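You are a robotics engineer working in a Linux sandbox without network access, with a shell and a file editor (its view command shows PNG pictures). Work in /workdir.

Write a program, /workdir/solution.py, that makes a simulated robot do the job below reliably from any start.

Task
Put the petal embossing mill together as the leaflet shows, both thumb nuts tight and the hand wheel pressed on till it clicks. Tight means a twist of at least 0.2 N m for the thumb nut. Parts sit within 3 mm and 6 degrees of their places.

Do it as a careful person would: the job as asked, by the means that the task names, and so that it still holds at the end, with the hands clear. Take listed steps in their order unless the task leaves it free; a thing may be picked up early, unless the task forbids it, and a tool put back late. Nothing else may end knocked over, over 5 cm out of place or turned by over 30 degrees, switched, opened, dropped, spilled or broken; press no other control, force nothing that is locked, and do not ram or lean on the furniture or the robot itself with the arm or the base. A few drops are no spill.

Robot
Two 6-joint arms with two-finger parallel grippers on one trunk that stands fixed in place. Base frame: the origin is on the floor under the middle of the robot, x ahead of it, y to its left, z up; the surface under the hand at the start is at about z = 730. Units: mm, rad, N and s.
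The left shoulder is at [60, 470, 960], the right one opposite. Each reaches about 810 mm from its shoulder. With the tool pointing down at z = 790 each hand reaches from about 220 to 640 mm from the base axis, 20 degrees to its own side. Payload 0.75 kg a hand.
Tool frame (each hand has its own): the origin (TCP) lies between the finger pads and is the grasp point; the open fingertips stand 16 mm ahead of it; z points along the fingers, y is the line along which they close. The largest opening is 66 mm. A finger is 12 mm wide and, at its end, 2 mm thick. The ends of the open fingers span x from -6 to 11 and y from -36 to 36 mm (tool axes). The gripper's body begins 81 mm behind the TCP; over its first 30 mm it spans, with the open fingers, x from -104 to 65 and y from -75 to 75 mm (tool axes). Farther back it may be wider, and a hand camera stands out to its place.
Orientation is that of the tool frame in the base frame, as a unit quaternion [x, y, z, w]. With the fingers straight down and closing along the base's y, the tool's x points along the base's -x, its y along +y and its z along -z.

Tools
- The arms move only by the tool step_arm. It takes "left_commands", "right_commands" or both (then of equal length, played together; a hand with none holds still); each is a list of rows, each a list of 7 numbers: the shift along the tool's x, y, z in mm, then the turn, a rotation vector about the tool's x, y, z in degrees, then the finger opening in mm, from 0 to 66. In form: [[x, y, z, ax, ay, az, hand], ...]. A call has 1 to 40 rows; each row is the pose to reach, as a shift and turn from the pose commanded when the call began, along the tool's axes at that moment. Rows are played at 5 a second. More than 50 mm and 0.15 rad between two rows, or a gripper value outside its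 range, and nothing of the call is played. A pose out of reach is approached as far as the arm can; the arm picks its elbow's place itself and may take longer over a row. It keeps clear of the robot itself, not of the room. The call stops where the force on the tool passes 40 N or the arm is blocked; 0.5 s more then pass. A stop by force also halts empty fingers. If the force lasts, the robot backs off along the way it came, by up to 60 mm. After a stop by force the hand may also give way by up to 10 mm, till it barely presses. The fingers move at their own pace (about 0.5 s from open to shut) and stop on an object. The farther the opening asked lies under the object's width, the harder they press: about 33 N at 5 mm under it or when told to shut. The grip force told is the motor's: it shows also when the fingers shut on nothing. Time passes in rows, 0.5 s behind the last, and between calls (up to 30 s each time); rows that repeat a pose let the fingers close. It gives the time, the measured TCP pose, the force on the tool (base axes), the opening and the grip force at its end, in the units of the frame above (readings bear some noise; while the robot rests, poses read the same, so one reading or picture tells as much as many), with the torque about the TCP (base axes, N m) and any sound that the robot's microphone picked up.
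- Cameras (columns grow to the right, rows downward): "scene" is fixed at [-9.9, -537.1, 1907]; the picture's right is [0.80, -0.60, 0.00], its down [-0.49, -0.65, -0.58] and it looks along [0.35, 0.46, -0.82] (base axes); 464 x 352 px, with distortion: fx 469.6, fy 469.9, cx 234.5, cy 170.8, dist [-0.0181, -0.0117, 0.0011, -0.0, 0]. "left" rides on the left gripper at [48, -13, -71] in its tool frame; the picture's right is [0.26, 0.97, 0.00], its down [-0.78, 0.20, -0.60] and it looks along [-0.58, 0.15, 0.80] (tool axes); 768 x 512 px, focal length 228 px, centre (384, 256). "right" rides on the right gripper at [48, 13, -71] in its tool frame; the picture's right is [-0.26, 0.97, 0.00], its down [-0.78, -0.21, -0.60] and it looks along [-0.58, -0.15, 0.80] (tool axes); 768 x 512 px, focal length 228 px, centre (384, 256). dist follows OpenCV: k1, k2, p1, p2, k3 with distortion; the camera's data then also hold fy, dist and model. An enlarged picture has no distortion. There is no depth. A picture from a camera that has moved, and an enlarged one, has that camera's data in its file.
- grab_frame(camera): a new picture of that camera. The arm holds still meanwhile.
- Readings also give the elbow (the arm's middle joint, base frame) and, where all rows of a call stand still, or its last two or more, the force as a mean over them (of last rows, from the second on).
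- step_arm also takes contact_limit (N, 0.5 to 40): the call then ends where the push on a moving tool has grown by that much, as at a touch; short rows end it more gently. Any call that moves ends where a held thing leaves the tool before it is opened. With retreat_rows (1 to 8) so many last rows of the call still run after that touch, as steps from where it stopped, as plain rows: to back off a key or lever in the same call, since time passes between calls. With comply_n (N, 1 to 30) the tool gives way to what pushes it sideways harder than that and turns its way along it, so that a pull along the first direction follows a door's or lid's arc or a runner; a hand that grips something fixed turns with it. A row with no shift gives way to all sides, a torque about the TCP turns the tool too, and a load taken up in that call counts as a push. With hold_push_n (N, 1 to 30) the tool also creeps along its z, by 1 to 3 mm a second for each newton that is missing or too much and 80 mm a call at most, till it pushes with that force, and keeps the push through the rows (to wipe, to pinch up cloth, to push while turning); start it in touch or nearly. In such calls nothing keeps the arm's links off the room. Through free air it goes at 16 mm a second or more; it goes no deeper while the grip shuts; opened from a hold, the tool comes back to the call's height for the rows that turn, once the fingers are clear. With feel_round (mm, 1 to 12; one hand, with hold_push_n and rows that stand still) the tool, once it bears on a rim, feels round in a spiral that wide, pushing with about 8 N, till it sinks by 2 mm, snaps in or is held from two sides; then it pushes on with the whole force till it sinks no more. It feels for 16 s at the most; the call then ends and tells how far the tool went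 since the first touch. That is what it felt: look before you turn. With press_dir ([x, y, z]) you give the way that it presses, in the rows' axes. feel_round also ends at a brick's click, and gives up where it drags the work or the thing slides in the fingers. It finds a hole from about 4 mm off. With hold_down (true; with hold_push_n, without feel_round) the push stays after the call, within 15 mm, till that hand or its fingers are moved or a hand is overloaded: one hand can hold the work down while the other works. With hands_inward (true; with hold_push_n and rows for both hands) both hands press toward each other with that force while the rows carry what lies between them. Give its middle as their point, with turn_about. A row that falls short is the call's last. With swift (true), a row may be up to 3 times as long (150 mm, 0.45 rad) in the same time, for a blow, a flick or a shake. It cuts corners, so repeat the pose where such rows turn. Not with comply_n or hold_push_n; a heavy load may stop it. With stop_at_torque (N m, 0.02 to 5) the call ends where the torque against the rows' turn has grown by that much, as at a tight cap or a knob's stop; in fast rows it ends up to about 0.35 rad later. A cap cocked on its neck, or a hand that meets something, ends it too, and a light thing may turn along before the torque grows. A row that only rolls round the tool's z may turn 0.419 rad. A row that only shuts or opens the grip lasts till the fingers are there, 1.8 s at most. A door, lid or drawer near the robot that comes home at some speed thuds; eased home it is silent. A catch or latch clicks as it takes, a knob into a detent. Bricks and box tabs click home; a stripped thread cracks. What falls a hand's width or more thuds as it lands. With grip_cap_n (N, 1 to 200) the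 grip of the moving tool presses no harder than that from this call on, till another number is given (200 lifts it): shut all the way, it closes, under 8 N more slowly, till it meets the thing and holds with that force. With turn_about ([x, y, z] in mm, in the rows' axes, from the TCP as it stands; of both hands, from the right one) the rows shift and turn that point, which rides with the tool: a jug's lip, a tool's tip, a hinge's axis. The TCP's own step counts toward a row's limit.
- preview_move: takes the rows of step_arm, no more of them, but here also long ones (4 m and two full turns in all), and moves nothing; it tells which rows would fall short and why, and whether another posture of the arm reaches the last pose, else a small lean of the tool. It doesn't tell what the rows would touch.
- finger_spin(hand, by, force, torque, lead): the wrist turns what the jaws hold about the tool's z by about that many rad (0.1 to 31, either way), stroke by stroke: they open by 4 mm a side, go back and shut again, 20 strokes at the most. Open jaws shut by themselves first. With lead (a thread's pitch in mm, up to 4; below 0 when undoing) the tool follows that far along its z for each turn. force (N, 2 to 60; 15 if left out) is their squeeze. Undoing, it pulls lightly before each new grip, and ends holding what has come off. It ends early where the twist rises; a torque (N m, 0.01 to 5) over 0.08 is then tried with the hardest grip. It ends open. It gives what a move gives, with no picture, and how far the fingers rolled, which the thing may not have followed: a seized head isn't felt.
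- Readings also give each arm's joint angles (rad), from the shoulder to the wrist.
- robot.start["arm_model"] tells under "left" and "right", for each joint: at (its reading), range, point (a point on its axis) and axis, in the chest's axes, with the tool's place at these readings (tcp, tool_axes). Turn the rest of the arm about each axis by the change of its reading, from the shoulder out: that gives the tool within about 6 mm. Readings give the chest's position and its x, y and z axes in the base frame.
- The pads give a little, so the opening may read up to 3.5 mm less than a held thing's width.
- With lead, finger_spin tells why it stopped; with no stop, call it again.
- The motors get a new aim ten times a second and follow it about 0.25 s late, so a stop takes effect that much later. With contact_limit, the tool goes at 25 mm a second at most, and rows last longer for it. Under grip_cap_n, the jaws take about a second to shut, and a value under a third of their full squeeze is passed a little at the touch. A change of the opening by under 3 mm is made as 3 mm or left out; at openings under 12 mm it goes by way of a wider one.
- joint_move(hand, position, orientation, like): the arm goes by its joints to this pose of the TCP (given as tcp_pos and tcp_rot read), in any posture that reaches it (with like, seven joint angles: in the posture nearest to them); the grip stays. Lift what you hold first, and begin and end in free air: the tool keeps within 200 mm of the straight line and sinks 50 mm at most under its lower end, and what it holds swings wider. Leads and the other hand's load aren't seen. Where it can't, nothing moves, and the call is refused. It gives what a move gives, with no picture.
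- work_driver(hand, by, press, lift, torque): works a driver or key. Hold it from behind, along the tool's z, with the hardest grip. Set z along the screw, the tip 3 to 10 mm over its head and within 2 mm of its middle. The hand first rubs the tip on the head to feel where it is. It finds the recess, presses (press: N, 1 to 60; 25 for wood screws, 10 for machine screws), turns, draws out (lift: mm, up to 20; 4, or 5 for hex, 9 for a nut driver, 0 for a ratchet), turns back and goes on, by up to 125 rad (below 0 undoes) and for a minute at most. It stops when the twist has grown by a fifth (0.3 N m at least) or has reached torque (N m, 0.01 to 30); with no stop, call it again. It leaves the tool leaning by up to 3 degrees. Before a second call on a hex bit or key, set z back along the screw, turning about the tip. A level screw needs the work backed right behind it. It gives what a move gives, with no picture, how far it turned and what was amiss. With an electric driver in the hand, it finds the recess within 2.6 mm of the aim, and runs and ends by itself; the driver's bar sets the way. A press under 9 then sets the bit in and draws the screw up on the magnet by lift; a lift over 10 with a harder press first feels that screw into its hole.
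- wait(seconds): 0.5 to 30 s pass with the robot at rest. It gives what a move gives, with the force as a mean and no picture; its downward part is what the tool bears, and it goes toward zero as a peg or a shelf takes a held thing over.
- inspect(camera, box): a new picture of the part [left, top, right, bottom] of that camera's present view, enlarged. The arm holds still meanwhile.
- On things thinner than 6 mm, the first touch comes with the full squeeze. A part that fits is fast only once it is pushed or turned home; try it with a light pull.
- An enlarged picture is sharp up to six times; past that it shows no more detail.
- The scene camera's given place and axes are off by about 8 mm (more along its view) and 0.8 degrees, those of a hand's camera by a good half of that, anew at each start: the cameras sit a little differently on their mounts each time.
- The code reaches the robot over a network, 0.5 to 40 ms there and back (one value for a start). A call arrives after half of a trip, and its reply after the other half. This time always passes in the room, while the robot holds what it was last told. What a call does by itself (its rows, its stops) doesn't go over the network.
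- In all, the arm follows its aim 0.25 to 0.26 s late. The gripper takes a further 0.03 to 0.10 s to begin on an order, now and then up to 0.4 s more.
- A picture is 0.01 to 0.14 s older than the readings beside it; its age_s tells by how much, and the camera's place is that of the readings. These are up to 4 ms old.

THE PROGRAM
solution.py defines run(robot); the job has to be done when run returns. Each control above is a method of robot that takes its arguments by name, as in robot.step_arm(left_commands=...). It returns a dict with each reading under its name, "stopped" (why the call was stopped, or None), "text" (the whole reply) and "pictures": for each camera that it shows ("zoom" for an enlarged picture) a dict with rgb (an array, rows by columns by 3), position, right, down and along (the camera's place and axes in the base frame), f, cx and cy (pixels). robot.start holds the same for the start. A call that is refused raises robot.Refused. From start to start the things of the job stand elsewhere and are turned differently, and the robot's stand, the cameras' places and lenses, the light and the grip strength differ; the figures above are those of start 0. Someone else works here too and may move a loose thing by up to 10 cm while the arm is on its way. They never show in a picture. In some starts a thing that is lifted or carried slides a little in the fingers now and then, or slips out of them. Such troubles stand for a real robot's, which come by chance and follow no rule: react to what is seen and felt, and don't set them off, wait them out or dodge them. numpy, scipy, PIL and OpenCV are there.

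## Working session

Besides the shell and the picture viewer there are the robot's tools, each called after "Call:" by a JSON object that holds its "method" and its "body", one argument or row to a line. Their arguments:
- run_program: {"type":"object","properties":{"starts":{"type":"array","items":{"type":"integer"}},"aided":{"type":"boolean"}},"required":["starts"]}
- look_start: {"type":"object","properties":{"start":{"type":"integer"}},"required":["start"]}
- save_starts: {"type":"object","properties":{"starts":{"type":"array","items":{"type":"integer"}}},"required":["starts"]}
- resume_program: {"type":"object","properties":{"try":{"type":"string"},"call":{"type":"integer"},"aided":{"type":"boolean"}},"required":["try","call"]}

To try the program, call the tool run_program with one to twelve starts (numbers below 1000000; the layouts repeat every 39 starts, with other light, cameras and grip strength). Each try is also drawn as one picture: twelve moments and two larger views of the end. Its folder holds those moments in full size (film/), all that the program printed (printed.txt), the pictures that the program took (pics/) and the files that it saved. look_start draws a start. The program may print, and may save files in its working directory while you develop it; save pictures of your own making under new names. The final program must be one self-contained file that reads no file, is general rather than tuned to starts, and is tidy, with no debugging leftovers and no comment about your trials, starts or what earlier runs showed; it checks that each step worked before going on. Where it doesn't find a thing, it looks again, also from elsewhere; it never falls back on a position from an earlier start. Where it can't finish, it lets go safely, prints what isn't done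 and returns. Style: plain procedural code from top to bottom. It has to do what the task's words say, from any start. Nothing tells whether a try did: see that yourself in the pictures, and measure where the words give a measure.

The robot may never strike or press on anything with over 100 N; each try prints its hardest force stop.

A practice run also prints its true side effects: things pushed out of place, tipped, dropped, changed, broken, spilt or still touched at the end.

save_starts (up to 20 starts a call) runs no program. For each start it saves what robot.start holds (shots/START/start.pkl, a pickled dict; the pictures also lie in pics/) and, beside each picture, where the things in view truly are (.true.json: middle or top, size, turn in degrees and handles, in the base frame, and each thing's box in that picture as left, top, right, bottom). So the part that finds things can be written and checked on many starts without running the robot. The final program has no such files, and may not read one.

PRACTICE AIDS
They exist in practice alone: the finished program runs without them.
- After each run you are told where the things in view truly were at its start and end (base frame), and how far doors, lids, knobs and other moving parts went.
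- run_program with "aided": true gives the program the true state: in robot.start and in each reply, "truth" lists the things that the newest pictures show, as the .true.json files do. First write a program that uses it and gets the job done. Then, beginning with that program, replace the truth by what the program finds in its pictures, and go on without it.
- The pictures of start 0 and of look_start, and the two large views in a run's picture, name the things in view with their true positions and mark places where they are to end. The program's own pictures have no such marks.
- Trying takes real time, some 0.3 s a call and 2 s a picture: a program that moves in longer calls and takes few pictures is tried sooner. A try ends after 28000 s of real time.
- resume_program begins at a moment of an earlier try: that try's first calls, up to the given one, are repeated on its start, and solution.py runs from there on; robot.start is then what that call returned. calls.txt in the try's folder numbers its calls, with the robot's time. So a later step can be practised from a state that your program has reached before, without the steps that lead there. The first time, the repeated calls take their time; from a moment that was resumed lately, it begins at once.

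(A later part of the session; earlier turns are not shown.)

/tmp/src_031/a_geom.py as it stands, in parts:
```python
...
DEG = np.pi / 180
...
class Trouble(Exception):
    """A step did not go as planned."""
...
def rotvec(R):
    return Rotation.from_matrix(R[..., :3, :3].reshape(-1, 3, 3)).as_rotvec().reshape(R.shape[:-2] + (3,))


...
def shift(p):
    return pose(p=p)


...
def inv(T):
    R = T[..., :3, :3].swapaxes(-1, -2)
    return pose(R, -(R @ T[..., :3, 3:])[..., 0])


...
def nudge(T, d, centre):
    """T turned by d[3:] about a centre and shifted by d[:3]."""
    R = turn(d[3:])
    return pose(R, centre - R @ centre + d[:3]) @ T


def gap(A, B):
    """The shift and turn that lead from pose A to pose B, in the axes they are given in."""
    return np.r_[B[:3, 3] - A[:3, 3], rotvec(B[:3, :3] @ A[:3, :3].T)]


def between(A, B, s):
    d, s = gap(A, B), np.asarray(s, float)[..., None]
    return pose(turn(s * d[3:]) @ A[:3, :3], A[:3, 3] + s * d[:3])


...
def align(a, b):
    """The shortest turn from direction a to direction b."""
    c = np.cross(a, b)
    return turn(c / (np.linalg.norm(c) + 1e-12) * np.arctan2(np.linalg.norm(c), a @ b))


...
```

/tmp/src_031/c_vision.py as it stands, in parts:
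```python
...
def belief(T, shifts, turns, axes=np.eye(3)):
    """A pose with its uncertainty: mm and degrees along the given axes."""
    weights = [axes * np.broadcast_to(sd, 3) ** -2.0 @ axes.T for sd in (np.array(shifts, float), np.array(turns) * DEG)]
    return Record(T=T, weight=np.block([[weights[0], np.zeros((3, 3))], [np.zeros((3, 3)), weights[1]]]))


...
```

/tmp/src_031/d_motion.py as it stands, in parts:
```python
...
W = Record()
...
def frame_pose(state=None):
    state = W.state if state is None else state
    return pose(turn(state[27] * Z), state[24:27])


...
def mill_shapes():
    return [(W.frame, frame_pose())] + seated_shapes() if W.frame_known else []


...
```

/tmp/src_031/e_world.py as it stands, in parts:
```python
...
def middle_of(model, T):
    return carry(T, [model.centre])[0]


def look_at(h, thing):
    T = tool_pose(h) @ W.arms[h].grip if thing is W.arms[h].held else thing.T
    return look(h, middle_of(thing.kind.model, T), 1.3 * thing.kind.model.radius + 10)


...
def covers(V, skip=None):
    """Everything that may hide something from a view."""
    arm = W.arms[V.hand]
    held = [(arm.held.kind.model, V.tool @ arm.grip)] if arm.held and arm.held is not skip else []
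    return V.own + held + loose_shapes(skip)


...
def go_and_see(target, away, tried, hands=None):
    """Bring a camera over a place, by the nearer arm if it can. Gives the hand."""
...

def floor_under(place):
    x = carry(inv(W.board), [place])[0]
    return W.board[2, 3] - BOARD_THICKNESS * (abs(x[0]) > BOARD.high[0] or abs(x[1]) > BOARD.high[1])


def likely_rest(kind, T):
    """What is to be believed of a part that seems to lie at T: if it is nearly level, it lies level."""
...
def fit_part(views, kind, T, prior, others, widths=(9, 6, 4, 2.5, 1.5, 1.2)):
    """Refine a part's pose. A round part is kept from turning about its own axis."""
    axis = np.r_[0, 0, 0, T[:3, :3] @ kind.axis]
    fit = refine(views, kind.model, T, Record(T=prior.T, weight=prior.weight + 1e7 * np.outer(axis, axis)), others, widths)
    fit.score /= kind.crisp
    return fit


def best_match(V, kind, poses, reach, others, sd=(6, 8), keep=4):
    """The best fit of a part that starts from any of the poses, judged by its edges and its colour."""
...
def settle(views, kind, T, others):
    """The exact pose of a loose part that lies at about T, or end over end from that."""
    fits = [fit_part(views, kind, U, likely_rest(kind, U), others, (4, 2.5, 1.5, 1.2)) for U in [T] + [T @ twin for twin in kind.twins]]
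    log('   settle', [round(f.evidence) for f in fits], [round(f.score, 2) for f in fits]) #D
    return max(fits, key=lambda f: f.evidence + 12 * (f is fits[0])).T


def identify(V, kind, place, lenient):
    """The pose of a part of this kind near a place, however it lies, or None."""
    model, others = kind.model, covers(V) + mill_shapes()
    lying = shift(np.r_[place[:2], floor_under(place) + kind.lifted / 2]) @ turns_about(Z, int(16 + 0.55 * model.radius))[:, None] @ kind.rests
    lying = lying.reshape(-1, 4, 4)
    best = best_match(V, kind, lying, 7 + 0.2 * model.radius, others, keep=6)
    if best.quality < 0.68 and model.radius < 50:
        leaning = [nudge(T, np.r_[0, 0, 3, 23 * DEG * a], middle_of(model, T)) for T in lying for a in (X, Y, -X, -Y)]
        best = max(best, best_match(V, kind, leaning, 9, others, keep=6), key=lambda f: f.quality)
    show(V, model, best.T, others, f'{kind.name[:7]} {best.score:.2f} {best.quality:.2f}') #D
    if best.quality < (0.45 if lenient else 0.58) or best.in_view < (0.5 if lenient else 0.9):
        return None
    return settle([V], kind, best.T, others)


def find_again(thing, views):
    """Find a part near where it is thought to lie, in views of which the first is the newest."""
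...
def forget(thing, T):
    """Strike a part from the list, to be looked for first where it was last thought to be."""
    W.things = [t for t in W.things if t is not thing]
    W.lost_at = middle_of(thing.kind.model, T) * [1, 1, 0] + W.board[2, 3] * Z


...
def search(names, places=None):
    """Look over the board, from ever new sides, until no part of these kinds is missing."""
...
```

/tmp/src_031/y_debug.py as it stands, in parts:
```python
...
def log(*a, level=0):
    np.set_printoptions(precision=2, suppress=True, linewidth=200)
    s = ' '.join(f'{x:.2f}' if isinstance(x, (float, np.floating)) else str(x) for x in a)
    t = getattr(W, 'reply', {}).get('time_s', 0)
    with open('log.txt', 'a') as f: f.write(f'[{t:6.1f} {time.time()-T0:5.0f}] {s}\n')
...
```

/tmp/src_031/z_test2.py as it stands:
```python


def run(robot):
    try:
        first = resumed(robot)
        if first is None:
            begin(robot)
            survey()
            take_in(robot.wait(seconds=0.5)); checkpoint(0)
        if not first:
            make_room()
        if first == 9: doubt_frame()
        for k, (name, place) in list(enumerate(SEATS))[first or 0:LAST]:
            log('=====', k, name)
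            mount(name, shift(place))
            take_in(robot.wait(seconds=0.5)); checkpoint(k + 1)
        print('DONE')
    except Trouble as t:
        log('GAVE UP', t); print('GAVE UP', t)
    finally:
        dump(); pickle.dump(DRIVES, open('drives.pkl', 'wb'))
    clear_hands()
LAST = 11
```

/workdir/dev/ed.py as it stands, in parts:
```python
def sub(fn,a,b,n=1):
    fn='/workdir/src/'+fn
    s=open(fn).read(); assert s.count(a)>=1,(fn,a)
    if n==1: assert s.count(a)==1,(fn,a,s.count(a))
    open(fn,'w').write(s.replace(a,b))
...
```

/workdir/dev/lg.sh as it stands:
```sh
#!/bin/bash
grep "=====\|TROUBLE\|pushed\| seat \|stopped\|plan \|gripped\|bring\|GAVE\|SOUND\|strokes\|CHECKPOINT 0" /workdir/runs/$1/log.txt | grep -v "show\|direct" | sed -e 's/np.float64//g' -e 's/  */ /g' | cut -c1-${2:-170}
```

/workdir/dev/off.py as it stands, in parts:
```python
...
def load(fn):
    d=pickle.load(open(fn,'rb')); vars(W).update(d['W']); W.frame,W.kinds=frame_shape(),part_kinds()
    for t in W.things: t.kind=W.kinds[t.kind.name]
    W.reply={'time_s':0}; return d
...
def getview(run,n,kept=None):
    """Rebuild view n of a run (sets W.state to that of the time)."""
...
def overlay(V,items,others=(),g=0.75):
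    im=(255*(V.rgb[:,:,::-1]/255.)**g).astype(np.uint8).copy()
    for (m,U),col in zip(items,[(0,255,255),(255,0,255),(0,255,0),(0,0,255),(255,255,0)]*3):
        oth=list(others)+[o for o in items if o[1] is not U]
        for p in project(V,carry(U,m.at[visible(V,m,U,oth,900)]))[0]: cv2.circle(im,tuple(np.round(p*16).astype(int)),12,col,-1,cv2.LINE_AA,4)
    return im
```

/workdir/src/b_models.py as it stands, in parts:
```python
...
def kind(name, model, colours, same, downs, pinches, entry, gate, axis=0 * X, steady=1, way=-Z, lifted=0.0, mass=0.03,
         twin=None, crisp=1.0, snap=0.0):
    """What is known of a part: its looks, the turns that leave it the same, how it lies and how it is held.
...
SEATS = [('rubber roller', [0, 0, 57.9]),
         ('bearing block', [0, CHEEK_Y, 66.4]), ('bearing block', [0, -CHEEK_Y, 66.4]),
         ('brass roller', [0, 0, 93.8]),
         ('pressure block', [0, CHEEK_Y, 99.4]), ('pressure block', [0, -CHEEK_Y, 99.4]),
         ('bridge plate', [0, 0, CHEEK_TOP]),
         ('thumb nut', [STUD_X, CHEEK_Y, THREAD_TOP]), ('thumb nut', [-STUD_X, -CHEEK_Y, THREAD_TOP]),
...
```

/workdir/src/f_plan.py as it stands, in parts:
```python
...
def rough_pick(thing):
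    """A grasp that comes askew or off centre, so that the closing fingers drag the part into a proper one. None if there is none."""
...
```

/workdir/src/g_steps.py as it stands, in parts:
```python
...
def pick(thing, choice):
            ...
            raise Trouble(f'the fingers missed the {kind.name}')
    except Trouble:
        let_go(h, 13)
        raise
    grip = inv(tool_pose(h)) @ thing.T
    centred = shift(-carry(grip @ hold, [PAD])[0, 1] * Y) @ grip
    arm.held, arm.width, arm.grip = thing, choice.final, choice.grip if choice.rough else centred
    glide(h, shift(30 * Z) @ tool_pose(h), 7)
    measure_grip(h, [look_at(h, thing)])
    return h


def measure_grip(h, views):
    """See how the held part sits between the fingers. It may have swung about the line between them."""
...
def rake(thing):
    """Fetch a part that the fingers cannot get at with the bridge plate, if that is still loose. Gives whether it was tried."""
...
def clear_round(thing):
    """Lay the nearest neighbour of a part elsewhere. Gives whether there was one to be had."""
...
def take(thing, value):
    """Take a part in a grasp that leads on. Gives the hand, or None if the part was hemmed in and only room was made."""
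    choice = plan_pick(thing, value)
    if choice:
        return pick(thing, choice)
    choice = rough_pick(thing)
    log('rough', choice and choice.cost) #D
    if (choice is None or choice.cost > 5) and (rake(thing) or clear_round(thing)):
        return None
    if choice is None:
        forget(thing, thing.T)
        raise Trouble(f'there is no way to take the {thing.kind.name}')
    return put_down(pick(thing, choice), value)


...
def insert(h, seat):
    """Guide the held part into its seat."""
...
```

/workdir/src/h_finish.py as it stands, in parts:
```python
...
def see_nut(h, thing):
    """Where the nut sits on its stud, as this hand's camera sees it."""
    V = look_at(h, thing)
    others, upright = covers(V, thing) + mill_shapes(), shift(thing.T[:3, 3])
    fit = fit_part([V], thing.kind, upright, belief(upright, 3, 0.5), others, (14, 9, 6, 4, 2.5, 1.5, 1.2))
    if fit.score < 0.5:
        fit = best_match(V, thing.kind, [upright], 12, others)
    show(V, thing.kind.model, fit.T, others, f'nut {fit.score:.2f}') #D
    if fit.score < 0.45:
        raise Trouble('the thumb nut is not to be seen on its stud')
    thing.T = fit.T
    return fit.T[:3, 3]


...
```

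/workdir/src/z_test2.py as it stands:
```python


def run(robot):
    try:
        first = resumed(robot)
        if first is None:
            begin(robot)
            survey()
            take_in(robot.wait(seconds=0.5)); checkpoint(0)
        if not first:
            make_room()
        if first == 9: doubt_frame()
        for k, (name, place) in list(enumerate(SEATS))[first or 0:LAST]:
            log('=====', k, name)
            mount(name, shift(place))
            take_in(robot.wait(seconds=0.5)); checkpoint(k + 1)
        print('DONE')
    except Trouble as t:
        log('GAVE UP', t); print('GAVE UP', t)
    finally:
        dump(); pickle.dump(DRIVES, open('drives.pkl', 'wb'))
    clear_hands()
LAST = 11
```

View /tmp/m.jpg

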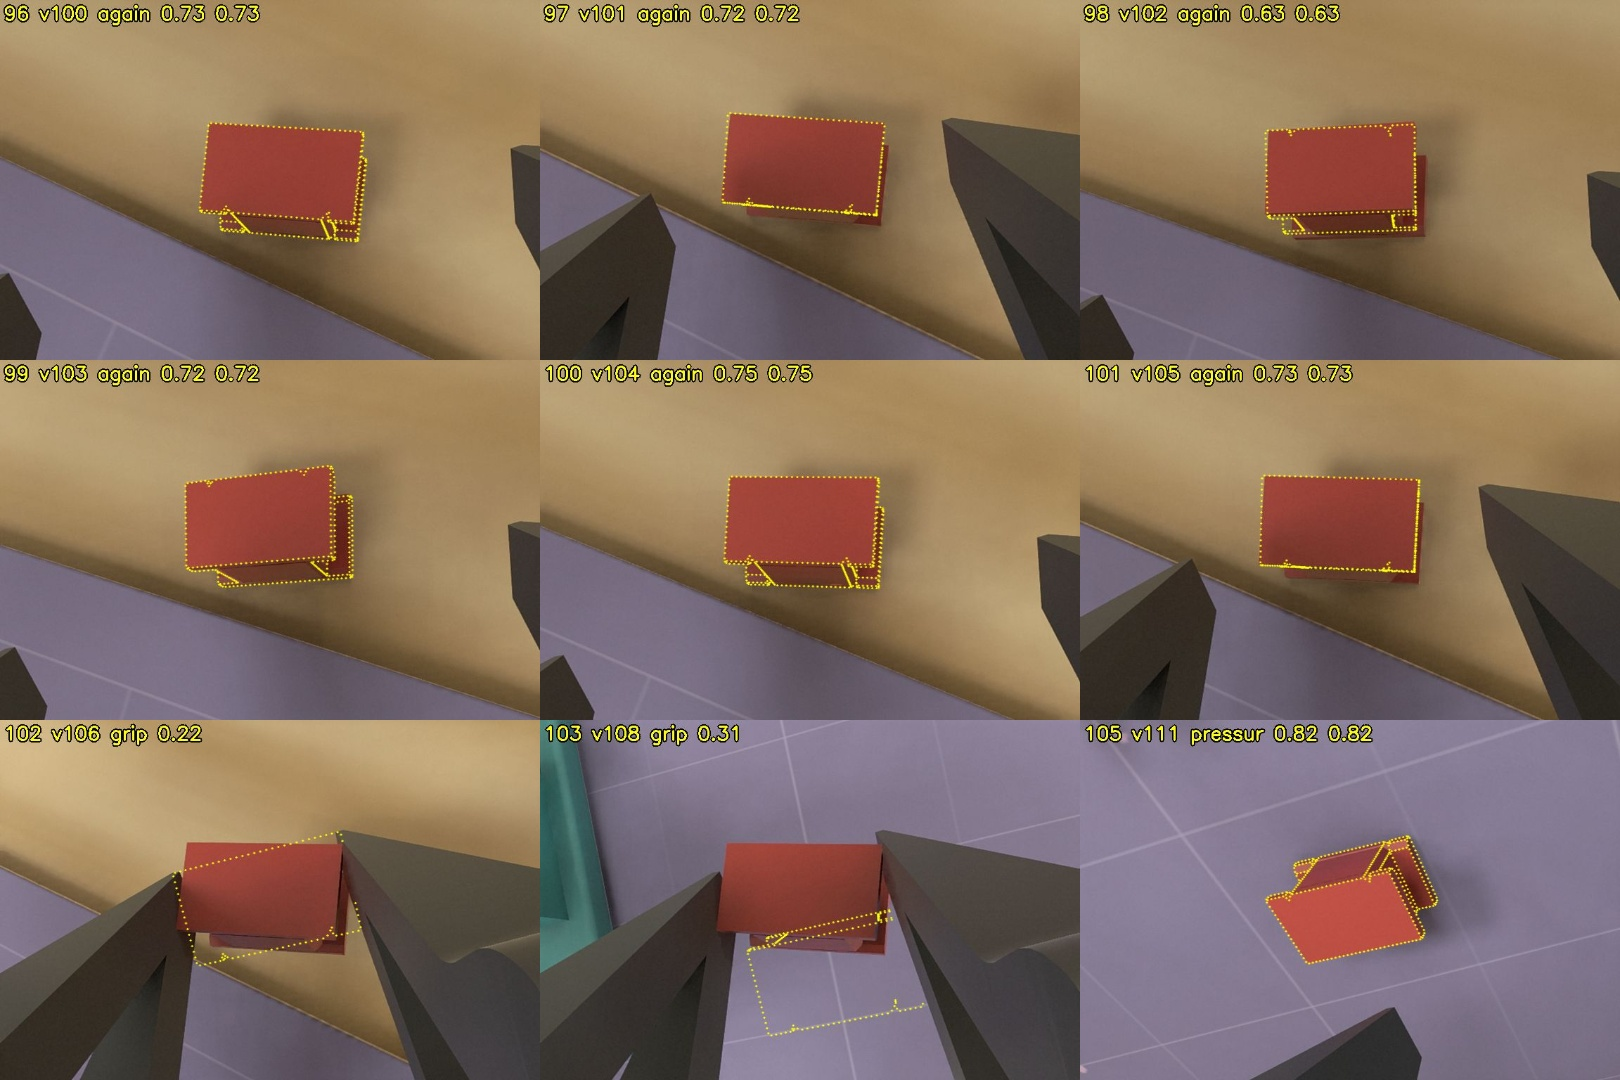

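```bash
cd /workdir; grep "found hand\|holder at" runs/031_start27/log.txt | sed 's/np.float64//g;s/  */ /g' | cut -c1-170;  grep -B3 "found hand" runs/031_start27/log.txt | head -4 | sed 's/np.float64//g;s/  */ /g'; cat src/c_vision.py | sed -n 60,184p
```

```text
[ 84.9 153] holder at [ 473.23 -132.26 750.62] 559.34
[ 99.4 172] found hand wheel [167.08 95.78 761.89] up [-0.05 -0. 1. ] yaw -93.10
[1047.7 2015] holder at [294.42 412.56 750.62] 97.20
[1092.2 2066] found hand wheel [ 455.3 -256.87 776.45] up [-0.07 0.04 1. ] yaw -0.14
[ 84.9 153] holder at [ 473.23 -132.26 750.62] 559.34
[ 99.4 172] show 22 v30 hand wh 1.08 0.66
[ 99.4 172] settle [11] [(0.55)]
[ 99.4 172] found hand wheel [167.08 95.78 761.89] up [-0.05 -0. 1. ] yaw -93.10
def edges_across(V, pixels, normals, reach):
    """Offsets and strengths of the picture's edges along each normal."""
    s = np.arange(-reach - 1, reach + 2)
    grids = [(pixels + k * normals[:, ::-1] * [1, -1])[:, None] + s[:, None] * normals[:, None] for k in (-1.5, 0, 1.5)]
    profile = sum(cv2.remap(V.smooth, g.astype(np.float32), None, cv2.INTER_LINEAR, borderMode=cv2.BORDER_REPLICATE) for g in grids) / 3
    slope = np.linalg.norm(profile[:, 2:] - profile[:, :-2], axis=2) / 2
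    before, here, after = slope[:, :-2], slope[:, 1:-1], slope[:, 2:]
    peak = (here >= before) & (here > after)
    where = s[2:-2] + np.where(peak, 0.5 * (before - after) / np.minimum(before - 2 * here + after, -1e-6), 0)
    return where, peak * here ** 2 / (here ** 2 + 16) * np.clip(here - 1, 0, 1)


def belief(T, shifts, turns, axes=np.eye(3)):
    """A pose with its uncertainty: mm and degrees along the given axes."""
    weights = [axes * np.broadcast_to(sd, 3) ** -2.0 @ axes.T for sd in (np.array(shifts, float), np.array(turns) * DEG)]
    return Record(T=T, weight=np.block([[weights[0], np.zeros((3, 3))], [np.zeros((3, 3)), weights[1]]]))


def refine(views, model, T, prior, others, widths=(6, 4, 2.5, 1.5, 1.2)):
    """Pull a shape's edges onto those of the pictures. The score is the share of edges found;
    the evidence also grows with their number.
    """
    for width in widths:
        centre, rows = carry(T, [model.centre])[0], []
        for V in views:
            i = visible(V, model, T, others)
            if len(i) > 5:
                points, x, pixels, n, length = traces(V, model, T, i)
                g = (V.f / x[:, 2:] * np.c_[n, -(n * x[:, :2]).sum(1) / x[:, 2]]) @ V.camera[:3, :3].T
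                rows.append((np.c_[g, np.cross(points - centre, g)], length, *edges_across(V, pixels, n, int(3 * width + 2))))
        if not rows:
            return Record(T=T, score=0.0, evidence=0.0, weight=prior.weight)
        J, length, where, strength = map(np.concatenate, zip(*rows))
        drift, d = gap(prior.T @ shift(model.centre), T @ shift(model.centre)), np.zeros(6)
        for _ in range(6):
            match = strength * np.exp(-(where - (J @ d)[:, None]) ** 2 / (2 * width ** 2))
            total = match.sum(1)
            k = np.minimum(length, 8) / 8 * total / (total + 0.15) * 0.3 / width ** 2
            weight = J.T @ (k[:, None] * J) + prior.weight
            d = np.linalg.solve(weight, J.T @ (k * (match * where).sum(1) / (total + 1e-9)) - prior.weight @ drift)
        T = nudge(T, d, centre)
    return Record(T=T, score=match.max(1) @ length / length.sum(), evidence=(match.max(1) - 0.4) @ length, weight=weight)


def edge_maps(V, scale):
    """Edge strength for twelve directions, in a reduced picture."""
    if scale not in V.maps:
        small = cv2.resize(V.smooth, None, fx=1 / scale, fy=1 / scale, interpolation=cv2.INTER_AREA)
        gx, gy = cv2.Sobel(small, -1, 1, 0) / 8, cv2.Sobel(small, -1, 0, 1) / 8
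        xx, yy, xy = (gx * gx).sum(2), (gy * gy).sum(2), (gx * gy).sum(2)
        angle, strength = np.arctan2(2 * xy, xx - yy), (xx + yy) / (xx + yy + 25)
        maps = [strength * np.maximum(np.cos(angle - k * np.pi / 6), 0) ** 2 for k in range(12)]
        V.maps[scale] = np.array([np.pad(cv2.GaussianBlur(m, (0, 0), 0.9), 1) for m in maps], np.float32)
    return V.maps[scale]


def sweep(V, model, poses, reach, others, keep=3):
    """Slide each pose over the picture by up to reach mm; gives the poses that match best."""
    found, scale = [], None
    for T in poses:
        i = visible(V, model, T, others, 350)
        if len(i) < 12:
            continue
        points, x, pixels, n, length = traces(V, model, T, i)
        middle = x.mean(0)
        scale = scale or int(np.clip(round(max(reach, 6) * V.f / middle[2] / 11), 1, 8))
        maps, steps = edge_maps(V, scale), min(int(reach * V.f / middle[2] / scale) + 1, 20)
        s = np.arange(-steps, steps + 1)
        j = np.searchsorted(np.cumsum(length), np.linspace(0, length.sum(), 150, endpoint=False))
        direction = np.round(np.arctan2(n[j, 1], n[j, 0]) * 12 / np.pi).astype(int) % 12
        u, v = np.round((pixels[j] + 0.5) / scale + 0.5).astype(int).T[:, :, None, None]
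        votes = maps[direction[:, None, None], np.clip(v + s[:, None], 0, maps.shape[1] - 1),
                     np.clip(u + s, 0, maps.shape[2] - 1)].mean(0)
        for row, column in np.argwhere((votes == cv2.dilate(votes, np.ones((5, 5)))) & (votes > 0.88 * votes.max()))[:3]:
            ray = unit(middle / middle[2] + np.array([s[column], s[row], 0]) * scale / V.f)
            found.append((votes[row, column], shift(V.camera[:3, :3] @ (ray * np.linalg.norm(middle) - middle)) @ T))
    return [T for _, T in sorted(found, key=lambda f: -f[0])[:keep]]


def silhouette(V, shapes, grow=0):
    mask = np.zeros(V.size[::-1], np.uint8)
    for model, T in shapes:
        for P in model.pieces:
            pixels, x = project(V, carry(T, P))
            if (x[:, 2] > 1).sum() > 2 and x[:, 2].min() > -25:
                cv2.fillConvexPoly(mask, cv2.convexHull(np.clip(pixels, -9000, 9000).round().astype(np.int32)), 1)
    return (cv2.dilate(mask, np.ones((2 * grow + 1,) * 2)) if grow else mask) > 0


def chroma(rgb):
    light = np.log(cv2.GaussianBlur(rgb.astype(np.float32), (0, 0), 0.8) + 6)
    return np.dstack([light[..., 0] - light[..., 1], light[..., 2] - light[..., 1], light.max(2)])


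def board_tint(rgb, otherwise):
    tint = chroma(rgb)[::3, ::3]
    purple = (tint[..., 1] > 0.08) & (np.abs(tint[..., 0] - 0.15) < 0.25) & (tint[..., 2] > 4)
    return np.median(tint[purple], 0) if purple.mean() > 0.03 else otherwise


def colours(V):
    """Masks of the colours that matter, judged against the purple of the board."""
    if 'colours' not in V.maps:
        red, blue, light = np.moveaxis(chroma(V.rgb) - board_tint(V.rgb, V.tint), 2, 0)
        grey = (red + 0.2 * blue < -0.075) & (red > -0.3) & (blue < -0.16) & (blue > -0.55)
        gold = (red < 0.45) & ((blue < -1.02) | ((blue < -0.7) & (red < 0)))
        n, glare = cv2.connectedComponents(cv2.dilate((V.rgb.min(2) > 225).astype(np.uint8), np.ones((5, 5))))
        gold |= (glare > 0) & (np.bincount(glare[gold], minlength=n) > 2 * np.sqrt(np.bincount(glare.ravel(), minlength=n)))[glare]
        V.maps['colours'] = dict(
            teal=red < -0.35, red=(red > 0.45) & (blue > -0.9), gold=gold, pale=grey & (light > -0.45),
            dark=(light < -0.5) & (np.abs(red + 0.05) < 0.2) & (blue > -0.5) & (grey | (light < -0.8)),
            wood=(blue < -0.42) & (red > 0.03) & (red < 0.45) & ~gold, board=(blue > -0.13) & (np.abs(red) < 0.15) & (light > -0.8))
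    return V.maps['colours']


def coverage(V, model, T, names, others):
    """How much of a shape's outline has its colours, how much of a rim round it has them too, and how much is in view."""
    whole = silhouette(V, [(model, T)])
    depth = np.linalg.norm(carry(T, [model.centre])[0] - V.eye)
    probes = carry(T, model.centre + 0.9 * (model.skin[::len(model.skin) // 40 + 1] - model.centre))
    clear = ~silhouette(V, [(m, U) for m, U in others if hidden(m, U, V.eye, probes, 0).any()], 2)
    mask = np.any([colours(V)[n] for n in names], 0)
    rim = cv2.dilate(whole.astype(np.uint8), np.ones((2 * int(3 * V.f / depth) + 3,) * 2)).astype(bool) & ~whole & clear
    inside = whole & clear
    return mask[inside].sum() / (inside.sum() + 1), mask[rim].sum() / (rim.sum() + 1), inside.sum() / (whole.sum() + 1)
```

```bash
cd /workdir; cp runs/031_start27/show_022.jpg /tmp/m.jpg; cat > dev/t_twin.py <<'E'
from off import *
import re
S.log=lambda *a,**k:None
for run in sys.argv[1:]:
    d=load(f'/workdir/runs/{run}/state.pkl'); things=W.things; L=open(f'/workdir/runs/{run}/log.txt').read()
    step=None; out={}
    for line in L.split('\n'):
        m=re.search(r'===== (\d+)',line)
        if m: step=int(m[1])
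        m=re.search(r'show (\d+) v(\d+) (grip|seat|again) ',line)
        if m and step in (4,5):
            n,text,T,cam=d['fits'][int(m[1])]; V=getview(run,n,d['kept']); T=V.camera@inv(cam)@T
            k=W.kinds['pressure block']; oth=V.own+[(W.frame,frame_pose())]+[(W.kinds[a].model,frame_pose()@shift(p)) for a,p in SEATS[:step]]
            f=[fit_part([V],k,U,belief(U,1.5,1.5),oth,(2.5,1.5,1.2)) for U in (T,T@k.twins[0])]
            out.setdefault(step,[]).append(f'{m[3][0]}{f[0].evidence-f[1].evidence:.0f}')
    print(run,*[f'| {s}: '+' '.join(v) for s,v in out.items()],flush=True)
E
cd dev; time python3 t_twin.py 031_start{20,21,22,23,24,25,26,27,28,13,8,47} 030_start{6,7,9,12,15,17,4,19} 2>&1 | cut -c1-220
```

```text
031_start20 | 4: a412 a490 g263 g180 g216 g181 s271 | 5: a322 a491 g353 g271 g307 g396 s293
031_start21 | 4: a239 a422 g298 g215 g238 g323 s280 | 5: a253 a287 g308 g269 g317 g299 s247
031_start22 | 4: a337 a311 g268 g239 g254 g294 s264 | 5: a352 a355 g295 g174 g221 g306 s244
031_start23 | 4: a203 a415 g358 g240 g284 g344 s307 | 5: a58 a14 a11 a-155 a93 a113 g22 g25 a-68 a29 a21 g4 g7 a334 a419 g349 g291 g331 g271 s203
031_start24 | 4: a396 a375 g315 g276 g293 g313 s290 | 5: a60 a40 a-235 a39 a45 g31 g25 a290 a277 g270 g209 g239 g240 s187
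031_start25 | 4: a275 a317 g264 g199 g182 g258 s313 | 5: a340 a364 g329 g240 g297 g308 s287
031_start26 | 4: a235 a277 g343 g250 g296 g345 s280 | 5: a416 a438 g309 g305 a310 a411 g393 g272 g301 g343 s270
031_start27 | 4: a295 a289 g279 g192 g243 g292 s247 | 5: a406 a364 g317 g217 g239 g291 s276
031_start28 | 4: a432 a280 g288 g239 g270 g294 s263
031_start13 | 4: a407 a400 g274 g210 g230 g216 s328 | 5: a360 a372 g286 g300 a269 a329 g336 g355 a324 a315 g357 g327 a326 a330 g358 g291 g302 g332 s244
031_start8 | 4: a339 a439 g307 g240 g275 g279 s308 | 5: a394 a512 g283 g218 g240 g168 s267
031_start47 | 4: a340 a416 g218 g225 g247 g245 s264 | 5: a365 a432 g303 g229 g249 g145 s268
030_start6 | 4: a222 a296 g317 g265 g269 g281 s244 | 5: a359 a271 g323 g238 g243 g305 s273
030_start7 | 4: a248 a244 g326 g261 g286 g287 s286 | 5: a331 a319 g310 g259 g300 g321 s303
030_start9 | 4: a287 a346 g318 g238 g277 g312 s273 | 5: a309 a270 g276 g187 g203 g201 s253
030_start12 | 4: a360 a403 g317 g216 g240 g310 s285 | 5: a503 a502 g275 g187 g228 g238 s223
030_start15 | 4: a305 a395 g399 g229 g258 g245 s254 | 5: a341 a155 g299 g235 g245 g331 s243
030_start17 | 4: a371 a363 g177 g200 a243 a209 g284 g227 g267 g303 s243 | 5: a336 a419 g300 g182 g234 g244 s276
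030_start4 | 4: a24 a21 a58 g106 g108 a35 a98 g194 g130 g173 g12 s-60 | 5: a259 a411 g282 g374 a267 a346 g302 g272 a297 a366 g322 g203 g214 g244 s240
030_start19 | 4: a282 a353 g359 g307 g292 g323 s258 | 5: a274 a367 g376 g282 g320 g373 s276
real	0m39.267s
user	0m57.678s
sys	0m5.950s
```

View /tmp/m.jpg

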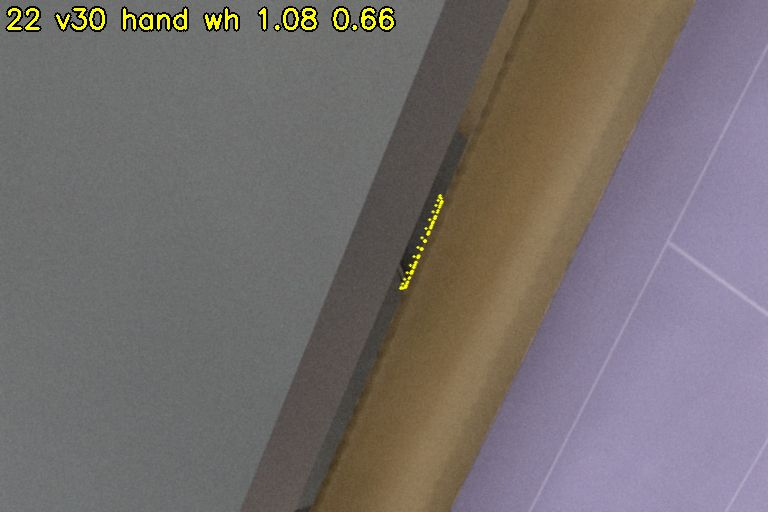

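```bash
cd /workdir; awk '/===== 4/,/===== 5/' runs/030_start4/log.txt | grep -v "advance\|arrive\|frame" | sed 's/np.float64//g;s/  */ /g' | cut -c1-150 | head -50; grep -B2 "found pressure" runs/030_start4/log.txt | sed 's/np.float64//g;s/  */ /g'
```

```text
[ 332.1 603] ===== 4 pressure block
[ 332.1 603] direct pressure block None seat [0.82 inf]
[ 332.1 604] pick plan left 7.49 rough False width 16.00 tool z [ 0.36 -0.25 -0.9 ] x [-0.78 0.45 -0.43] q [ 1.06 0.71 1.61 -0.44 0.45 0.92]
[ 338.5 612] show 86 v86 again 0.57 0.57
[ 338.5 612] settle [138, 106] [(0.5), (0.48)]
[ 338.5 612] seen again [-1.95 -1.1 -3.28] [ -4.71 -11.51 0.37]
[ 338.5 612] TROUBLE the pressure block lies differently now
[ 338.5 612] direct pressure block None seat [0.82 inf]
[ 338.5 613] pick plan left 8.54 rough False width 16.00 tool z [ 0.53 -0.31 -0.79] x [-0.68 0.4 -0.61] q [ 1.12 0.7 1.75 -1.27 0.36 1.75]
[ 342.0 618] show 87 v87 again 0.81 0.81
[ 342.0 618] settle [593, 575] [(0.77), (0.74)]
[ 342.0 618] seen again [ 1.82 -0.84 -1.72] [-3.44 -6.46 -0.25]
[ 345.0 622] show 88 v88 again 0.77 0.77
[ 345.0 622] settle [527, 468] [(0.74), (0.68)]
[ 345.0 622] seen again [-0.2 -0.29 0.08] [-0.13 0.01 -0.1 ]
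[ 349.5 628] gripped 15.10 of 16.00 32.00
[ 351.3 632] show 89 v89 grip 0.78
[ 351.3 632] grip 0.78 True [0.1 0.17 0.5 ] [-0.41 0.17 -0.2 ] opening 15.10
[ 351.3 634] relay plan 7.14 [352.02 378.27 753.08] up [-1. 0. 0.]
[ 361.5 655] show 90 v91 grip 0.80
[ 361.5 655] grip 0.80 True [ 0.04 0.02 -0.08] [-0.19 0.06 -0.15] opening 15.10
[ 372.1 675] direct pressure block ('left', (2.6790184774535897)) seat [0.82 inf]
[ 372.1 675] pick plan left 2.68 rough False width 19.10 tool z [-0.38 -0.01 -0.92] x [-0.92 0. 0.38] q [0.23 0.56 1.91 0.11 1.05 0.18]
[ 378.3 683] show 91 v92 again 0.84 0.84
[ 378.3 683] settle [552, 514] [(0.79), (0.74)]
[ 378.3 683] seen again [0.66 0.16 0.99] [1.14 0.34 1.66]
[ 380.1 686] show 92 v93 again 0.83 0.83
[ 380.1 686] settle [290, 238] [(0.51), (0.49)]
[ 380.1 686] seen again [-0.16 -0.18 -1.27] [-0.49 -0.56 -0.33]
[ 386.3 695] gripped 17.60 of 19.10 31.80
[ 388.0 699] show 93 v94 grip 0.77
[ 388.0 699] grip 0.77 True [ 0.35 0.11 -0.86] [0.04 0.09 0.13] opening 17.60
[ 388.0 699] bring 2.25 tool z [ 0.92 -0. -0.38] x [-0.38 -0. -0.92] q [ 0.96 0.4 2.38 -2.01 1. 2.81]
[ 393.9 711] show 95 v95 grip 0.75
[ 393.9 711] grip 0.75 True [-0.06 0.03 0.15] [-0.23 -0.12 -0.06] opening 17.60
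[ 393.9 711] show 96 v95 aim
[ 397.5 719] show 98 v97 grip 0.76
[ 397.5 719] grip 0.76 True [ 0.01 0.01 -0.03] [-0.05 0.05 -0.04] opening 17.60
[ 397.5 719] show 99 v97 aim
[ 405.0 736] show 101 v99 grip 0.83
[ 405.0 736] grip 0.83 True [-0.14 0.09 -0.04] [-0.03 -0. 0.15] opening 17.60
[ 405.0 736] show 102 v99 aim
[ 405.0 736] pushed pressure block of 20 left 0.34
[ 409.2 745] show 104 v101 seat 0.92
[ 409.2 745] seat pressure block 0.92 [ 1.27 -0.09 -0.09] [-0.23 1.08 -0.31] True True
[ 410.7 746] CHECKPOINT 5 time 410.70
[ 410.7 746] ===== 5 pressure block
[ 73.3 144] show 19 v25 pressur 0.74 0.74
[ 73.3 144] settle [361, 433] [(0.69), (0.69)]
[ 73.3 144] found pressure block [189.56 177.17 740.17] up [-0. 1. 0.01] yaw -139.19
[ 73.3 148] show 20 v26 pressur 0.88 0.88
[ 73.3 148] settle [359, 151] [(0.83), (0.51)]
[ 73.3 148] found pressure block [ 350.65 -112.8 748.09] up [-0. 0. 1.] yaw -177.02
```

```bash
cd /workdir; cat runs/03[01]_start*/log.txt | grep -B1 "] found" | grep -A1 settle | grep -v '^--' | paste - - | sed 's/np.float64//g;s/  */ /g' | python3 -c "
import sys,re
R=[]
for l in sys.stdin:
    m=re.search(r'settle \[([-\d, ]+)\].*found (\w+ \w+)',l)
    if m: R.append((max(map(int,m[1].split(','))),m[2]))
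print(len(R),sorted(R)[:14])"; python3 - <<'E'
import cv2,numpy as np,sys
sys.path.insert(0,'/workdir/dev')
from off import *
d=load('/workdir/runs/030_start4/state.pkl'); ims=[]
for n in (25,87,92,94,99,101):
    V=getview('030_start4',n,d['kept']); ims.append(cv2.resize((255*(V.rgb[:,:,::-1]/255.)**.75).astype(np.uint8),(660,440)))
cv2.imwrite('/tmp/m.jpg',np.vstack([np.hstack(ims[:3]),np.hstack(ims[3:])]))
E
```

```text
285 [(11, 'hand wheel'), (89, 'thumb nut'), (179, 'rubber roller'), (189, 'rubber roller'), (199, 'thumb nut'), (205, 'thumb nut'), (210, 'thumb nut'), (213, 'rubber roller'), (221, 'rubber roller'), (230, 'thumb nut'), (244, 'thumb nut'), (249, 'rubber roller'), (255, 'rubber roller'), (261, 'thumb nut')]
```

View /tmp/m.jpg

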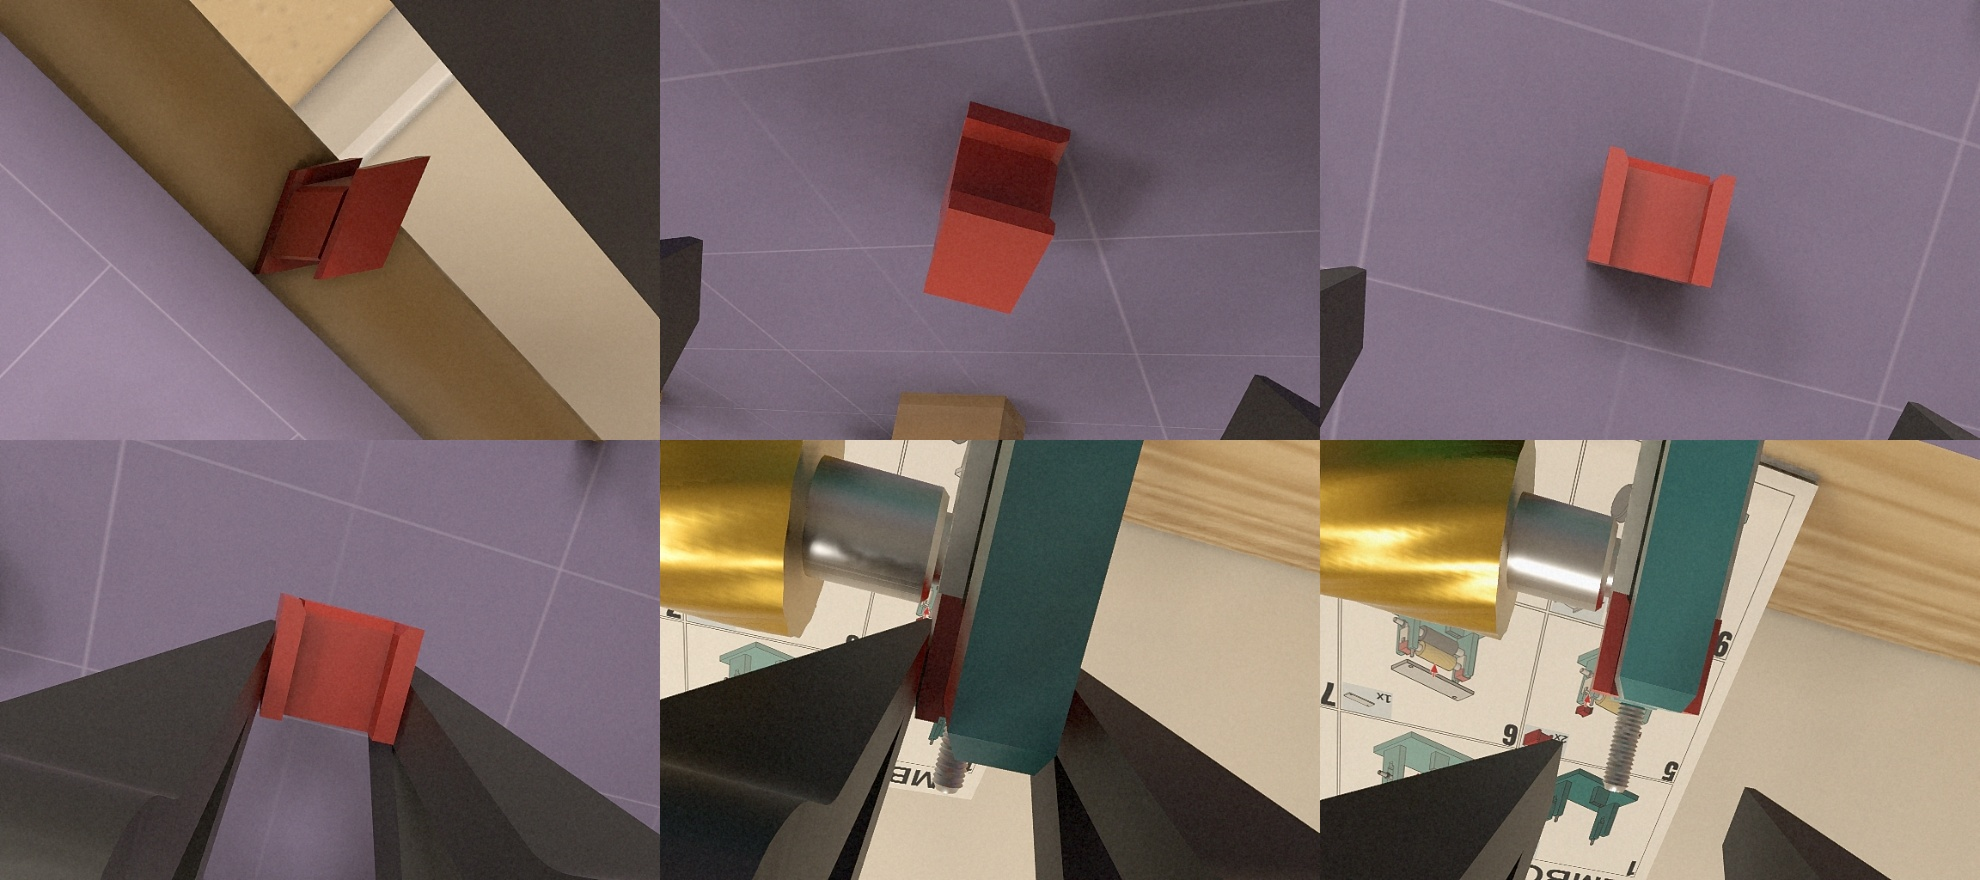

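```bash
cd /workdir; python3 - <<'E'
import sys; sys.path.insert(0,'/workdir/dev')
from ed import *
sub('e_world.py','''    """The exact pose of a loose part that lies at about T, or end over end from that."""
    fits = [fit_part(views, kind, U, likely_rest(kind, U), others, (4, 2.5, 1.5, 1.2)) for U in [T] + [T @ twin for twin in kind.twins]]
''','''    """The exact pose of a loose part that lies at about T. A single view may also show it to lie end over end from that."""
    poses = [T] + [T @ twin for twin in kind.twins if len(views) == 1]
    fits = [fit_part(views, kind, U, likely_rest(kind, U), others, (4, 2.5, 1.5, 1.2)) for U in poses]
''')
sub('e_world.py',"or best.in_view < (0.5 if lenient else 0.9):","or best.in_view < (0.5 if lenient else 0.9) or best.evidence < 40:")
sub('g_steps.py','''    measure_grip(h, [look_at(h, thing)])
    return h
''','''    V = look_at(h, thing)
    if choice.rough:
        askew = V.tool @ between(arm.grip, centred, np.linspace(0, 1, 5))
        arm.grip = inv(V.tool) @ best_match(V, kind, askew, 12, covers(V, thing) + mill_shapes(), keep=6).T
    measure_grip(h, [V])
    return h
''')
sub('g_steps.py','''    if (choice is None or choice.cost > 5) and (rake(thing) or clear_round(thing)):
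        return None
    if choice is None:
        forget(thing, thing.T)
        raise Trouble(f'there is no way to take the {thing.kind.name}')
''','''    if choice is None or choice.cost > 5:
        there = find_again(thing, [look_at(go_and_see(middle_of(thing.kind.model, thing.T), 250, []), thing)])
        if there and (rake(thing) or clear_round(thing)):
            return None
        choice = there and rough_pick(thing)
    if not choice:
        forget(thing, thing.T)
        raise Trouble(f'there is no way to take the {thing.kind.name}')
''')
E
./build.sh z_test2.py; cat > dev/t_askew.py <<'E'
from off import *
import re
S.log=lambda *a,**k:None
run='031_start23'; d=load(f'/workdir/runs/{run}/state.pkl'); k=W.kinds['pressure block']
n,text,T,cam=d['fits'][101]; V=getview(run,106,d['kept']); V0=getview(run,105,d['kept'])
lay=shift(30*Z)@T; tool=V.tool
g=inv(tool)@lay; print(g)
R=g[:3,:3]; ax=R[:,0]*np.sign(R[1,0]); proper=nudge(g,np.r_[0,0,0,rotvec(align(ax,Y))],middle_of(k.model,g)); print(gap(g,proper)[3:]/DEG)
b=best_match(V,k,tool@between(proper,g,np.linspace(0,1,5)),12,V.own,keep=6); print(b.score,b.quality,gap(g,inv(tool)@b.T))
cv2.imwrite('/tmp/m.jpg',overlay(V,[(k.model,b.T)],V.own))
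E
cd dev; python3 t_askew.py
```

```text
2148 ../solution.py
[[-0.21 -0.61  0.77 -5.54]
 [ 0.96  0.01  0.27 -1.13]
 [-0.18  0.8   0.58  8.89]
 [ 0.    0.    0.    1.  ]]
[ 10.29  -0.   -12.19]
0.722744962117279 0.722744962117279 [-0.49 -0.64  0.78 -0.04  0.01 -0.04]
```

```bash
cd /workdir; python3 - <<'E'
import sys; sys.path.insert(0,'/workdir/dev')
from ed import *
sub('g_steps.py',"there = find_again(thing, [look_at(go_and_see(middle_of(thing.kind.model, thing.T), 250, []), thing)])","there = see_again(thing)")
sub('e_world.py','''def floor_under(place):''','''def see_again(thing):
    """Go and look at a loose part. Gives whether it is there."""
    try:
        return find_again(thing, [look_at(go_and_see(middle_of(thing.kind.model, thing.T), 250, []), thing)])
    except Trouble:
        return False


def floor_under(place):''')
E
./build.sh z_test2.py; cp solution.py dev/sol_034.py; python3 -m pyflakes solution.py 2>/dev/null | head
```

```text
2156 ../solution.py
```

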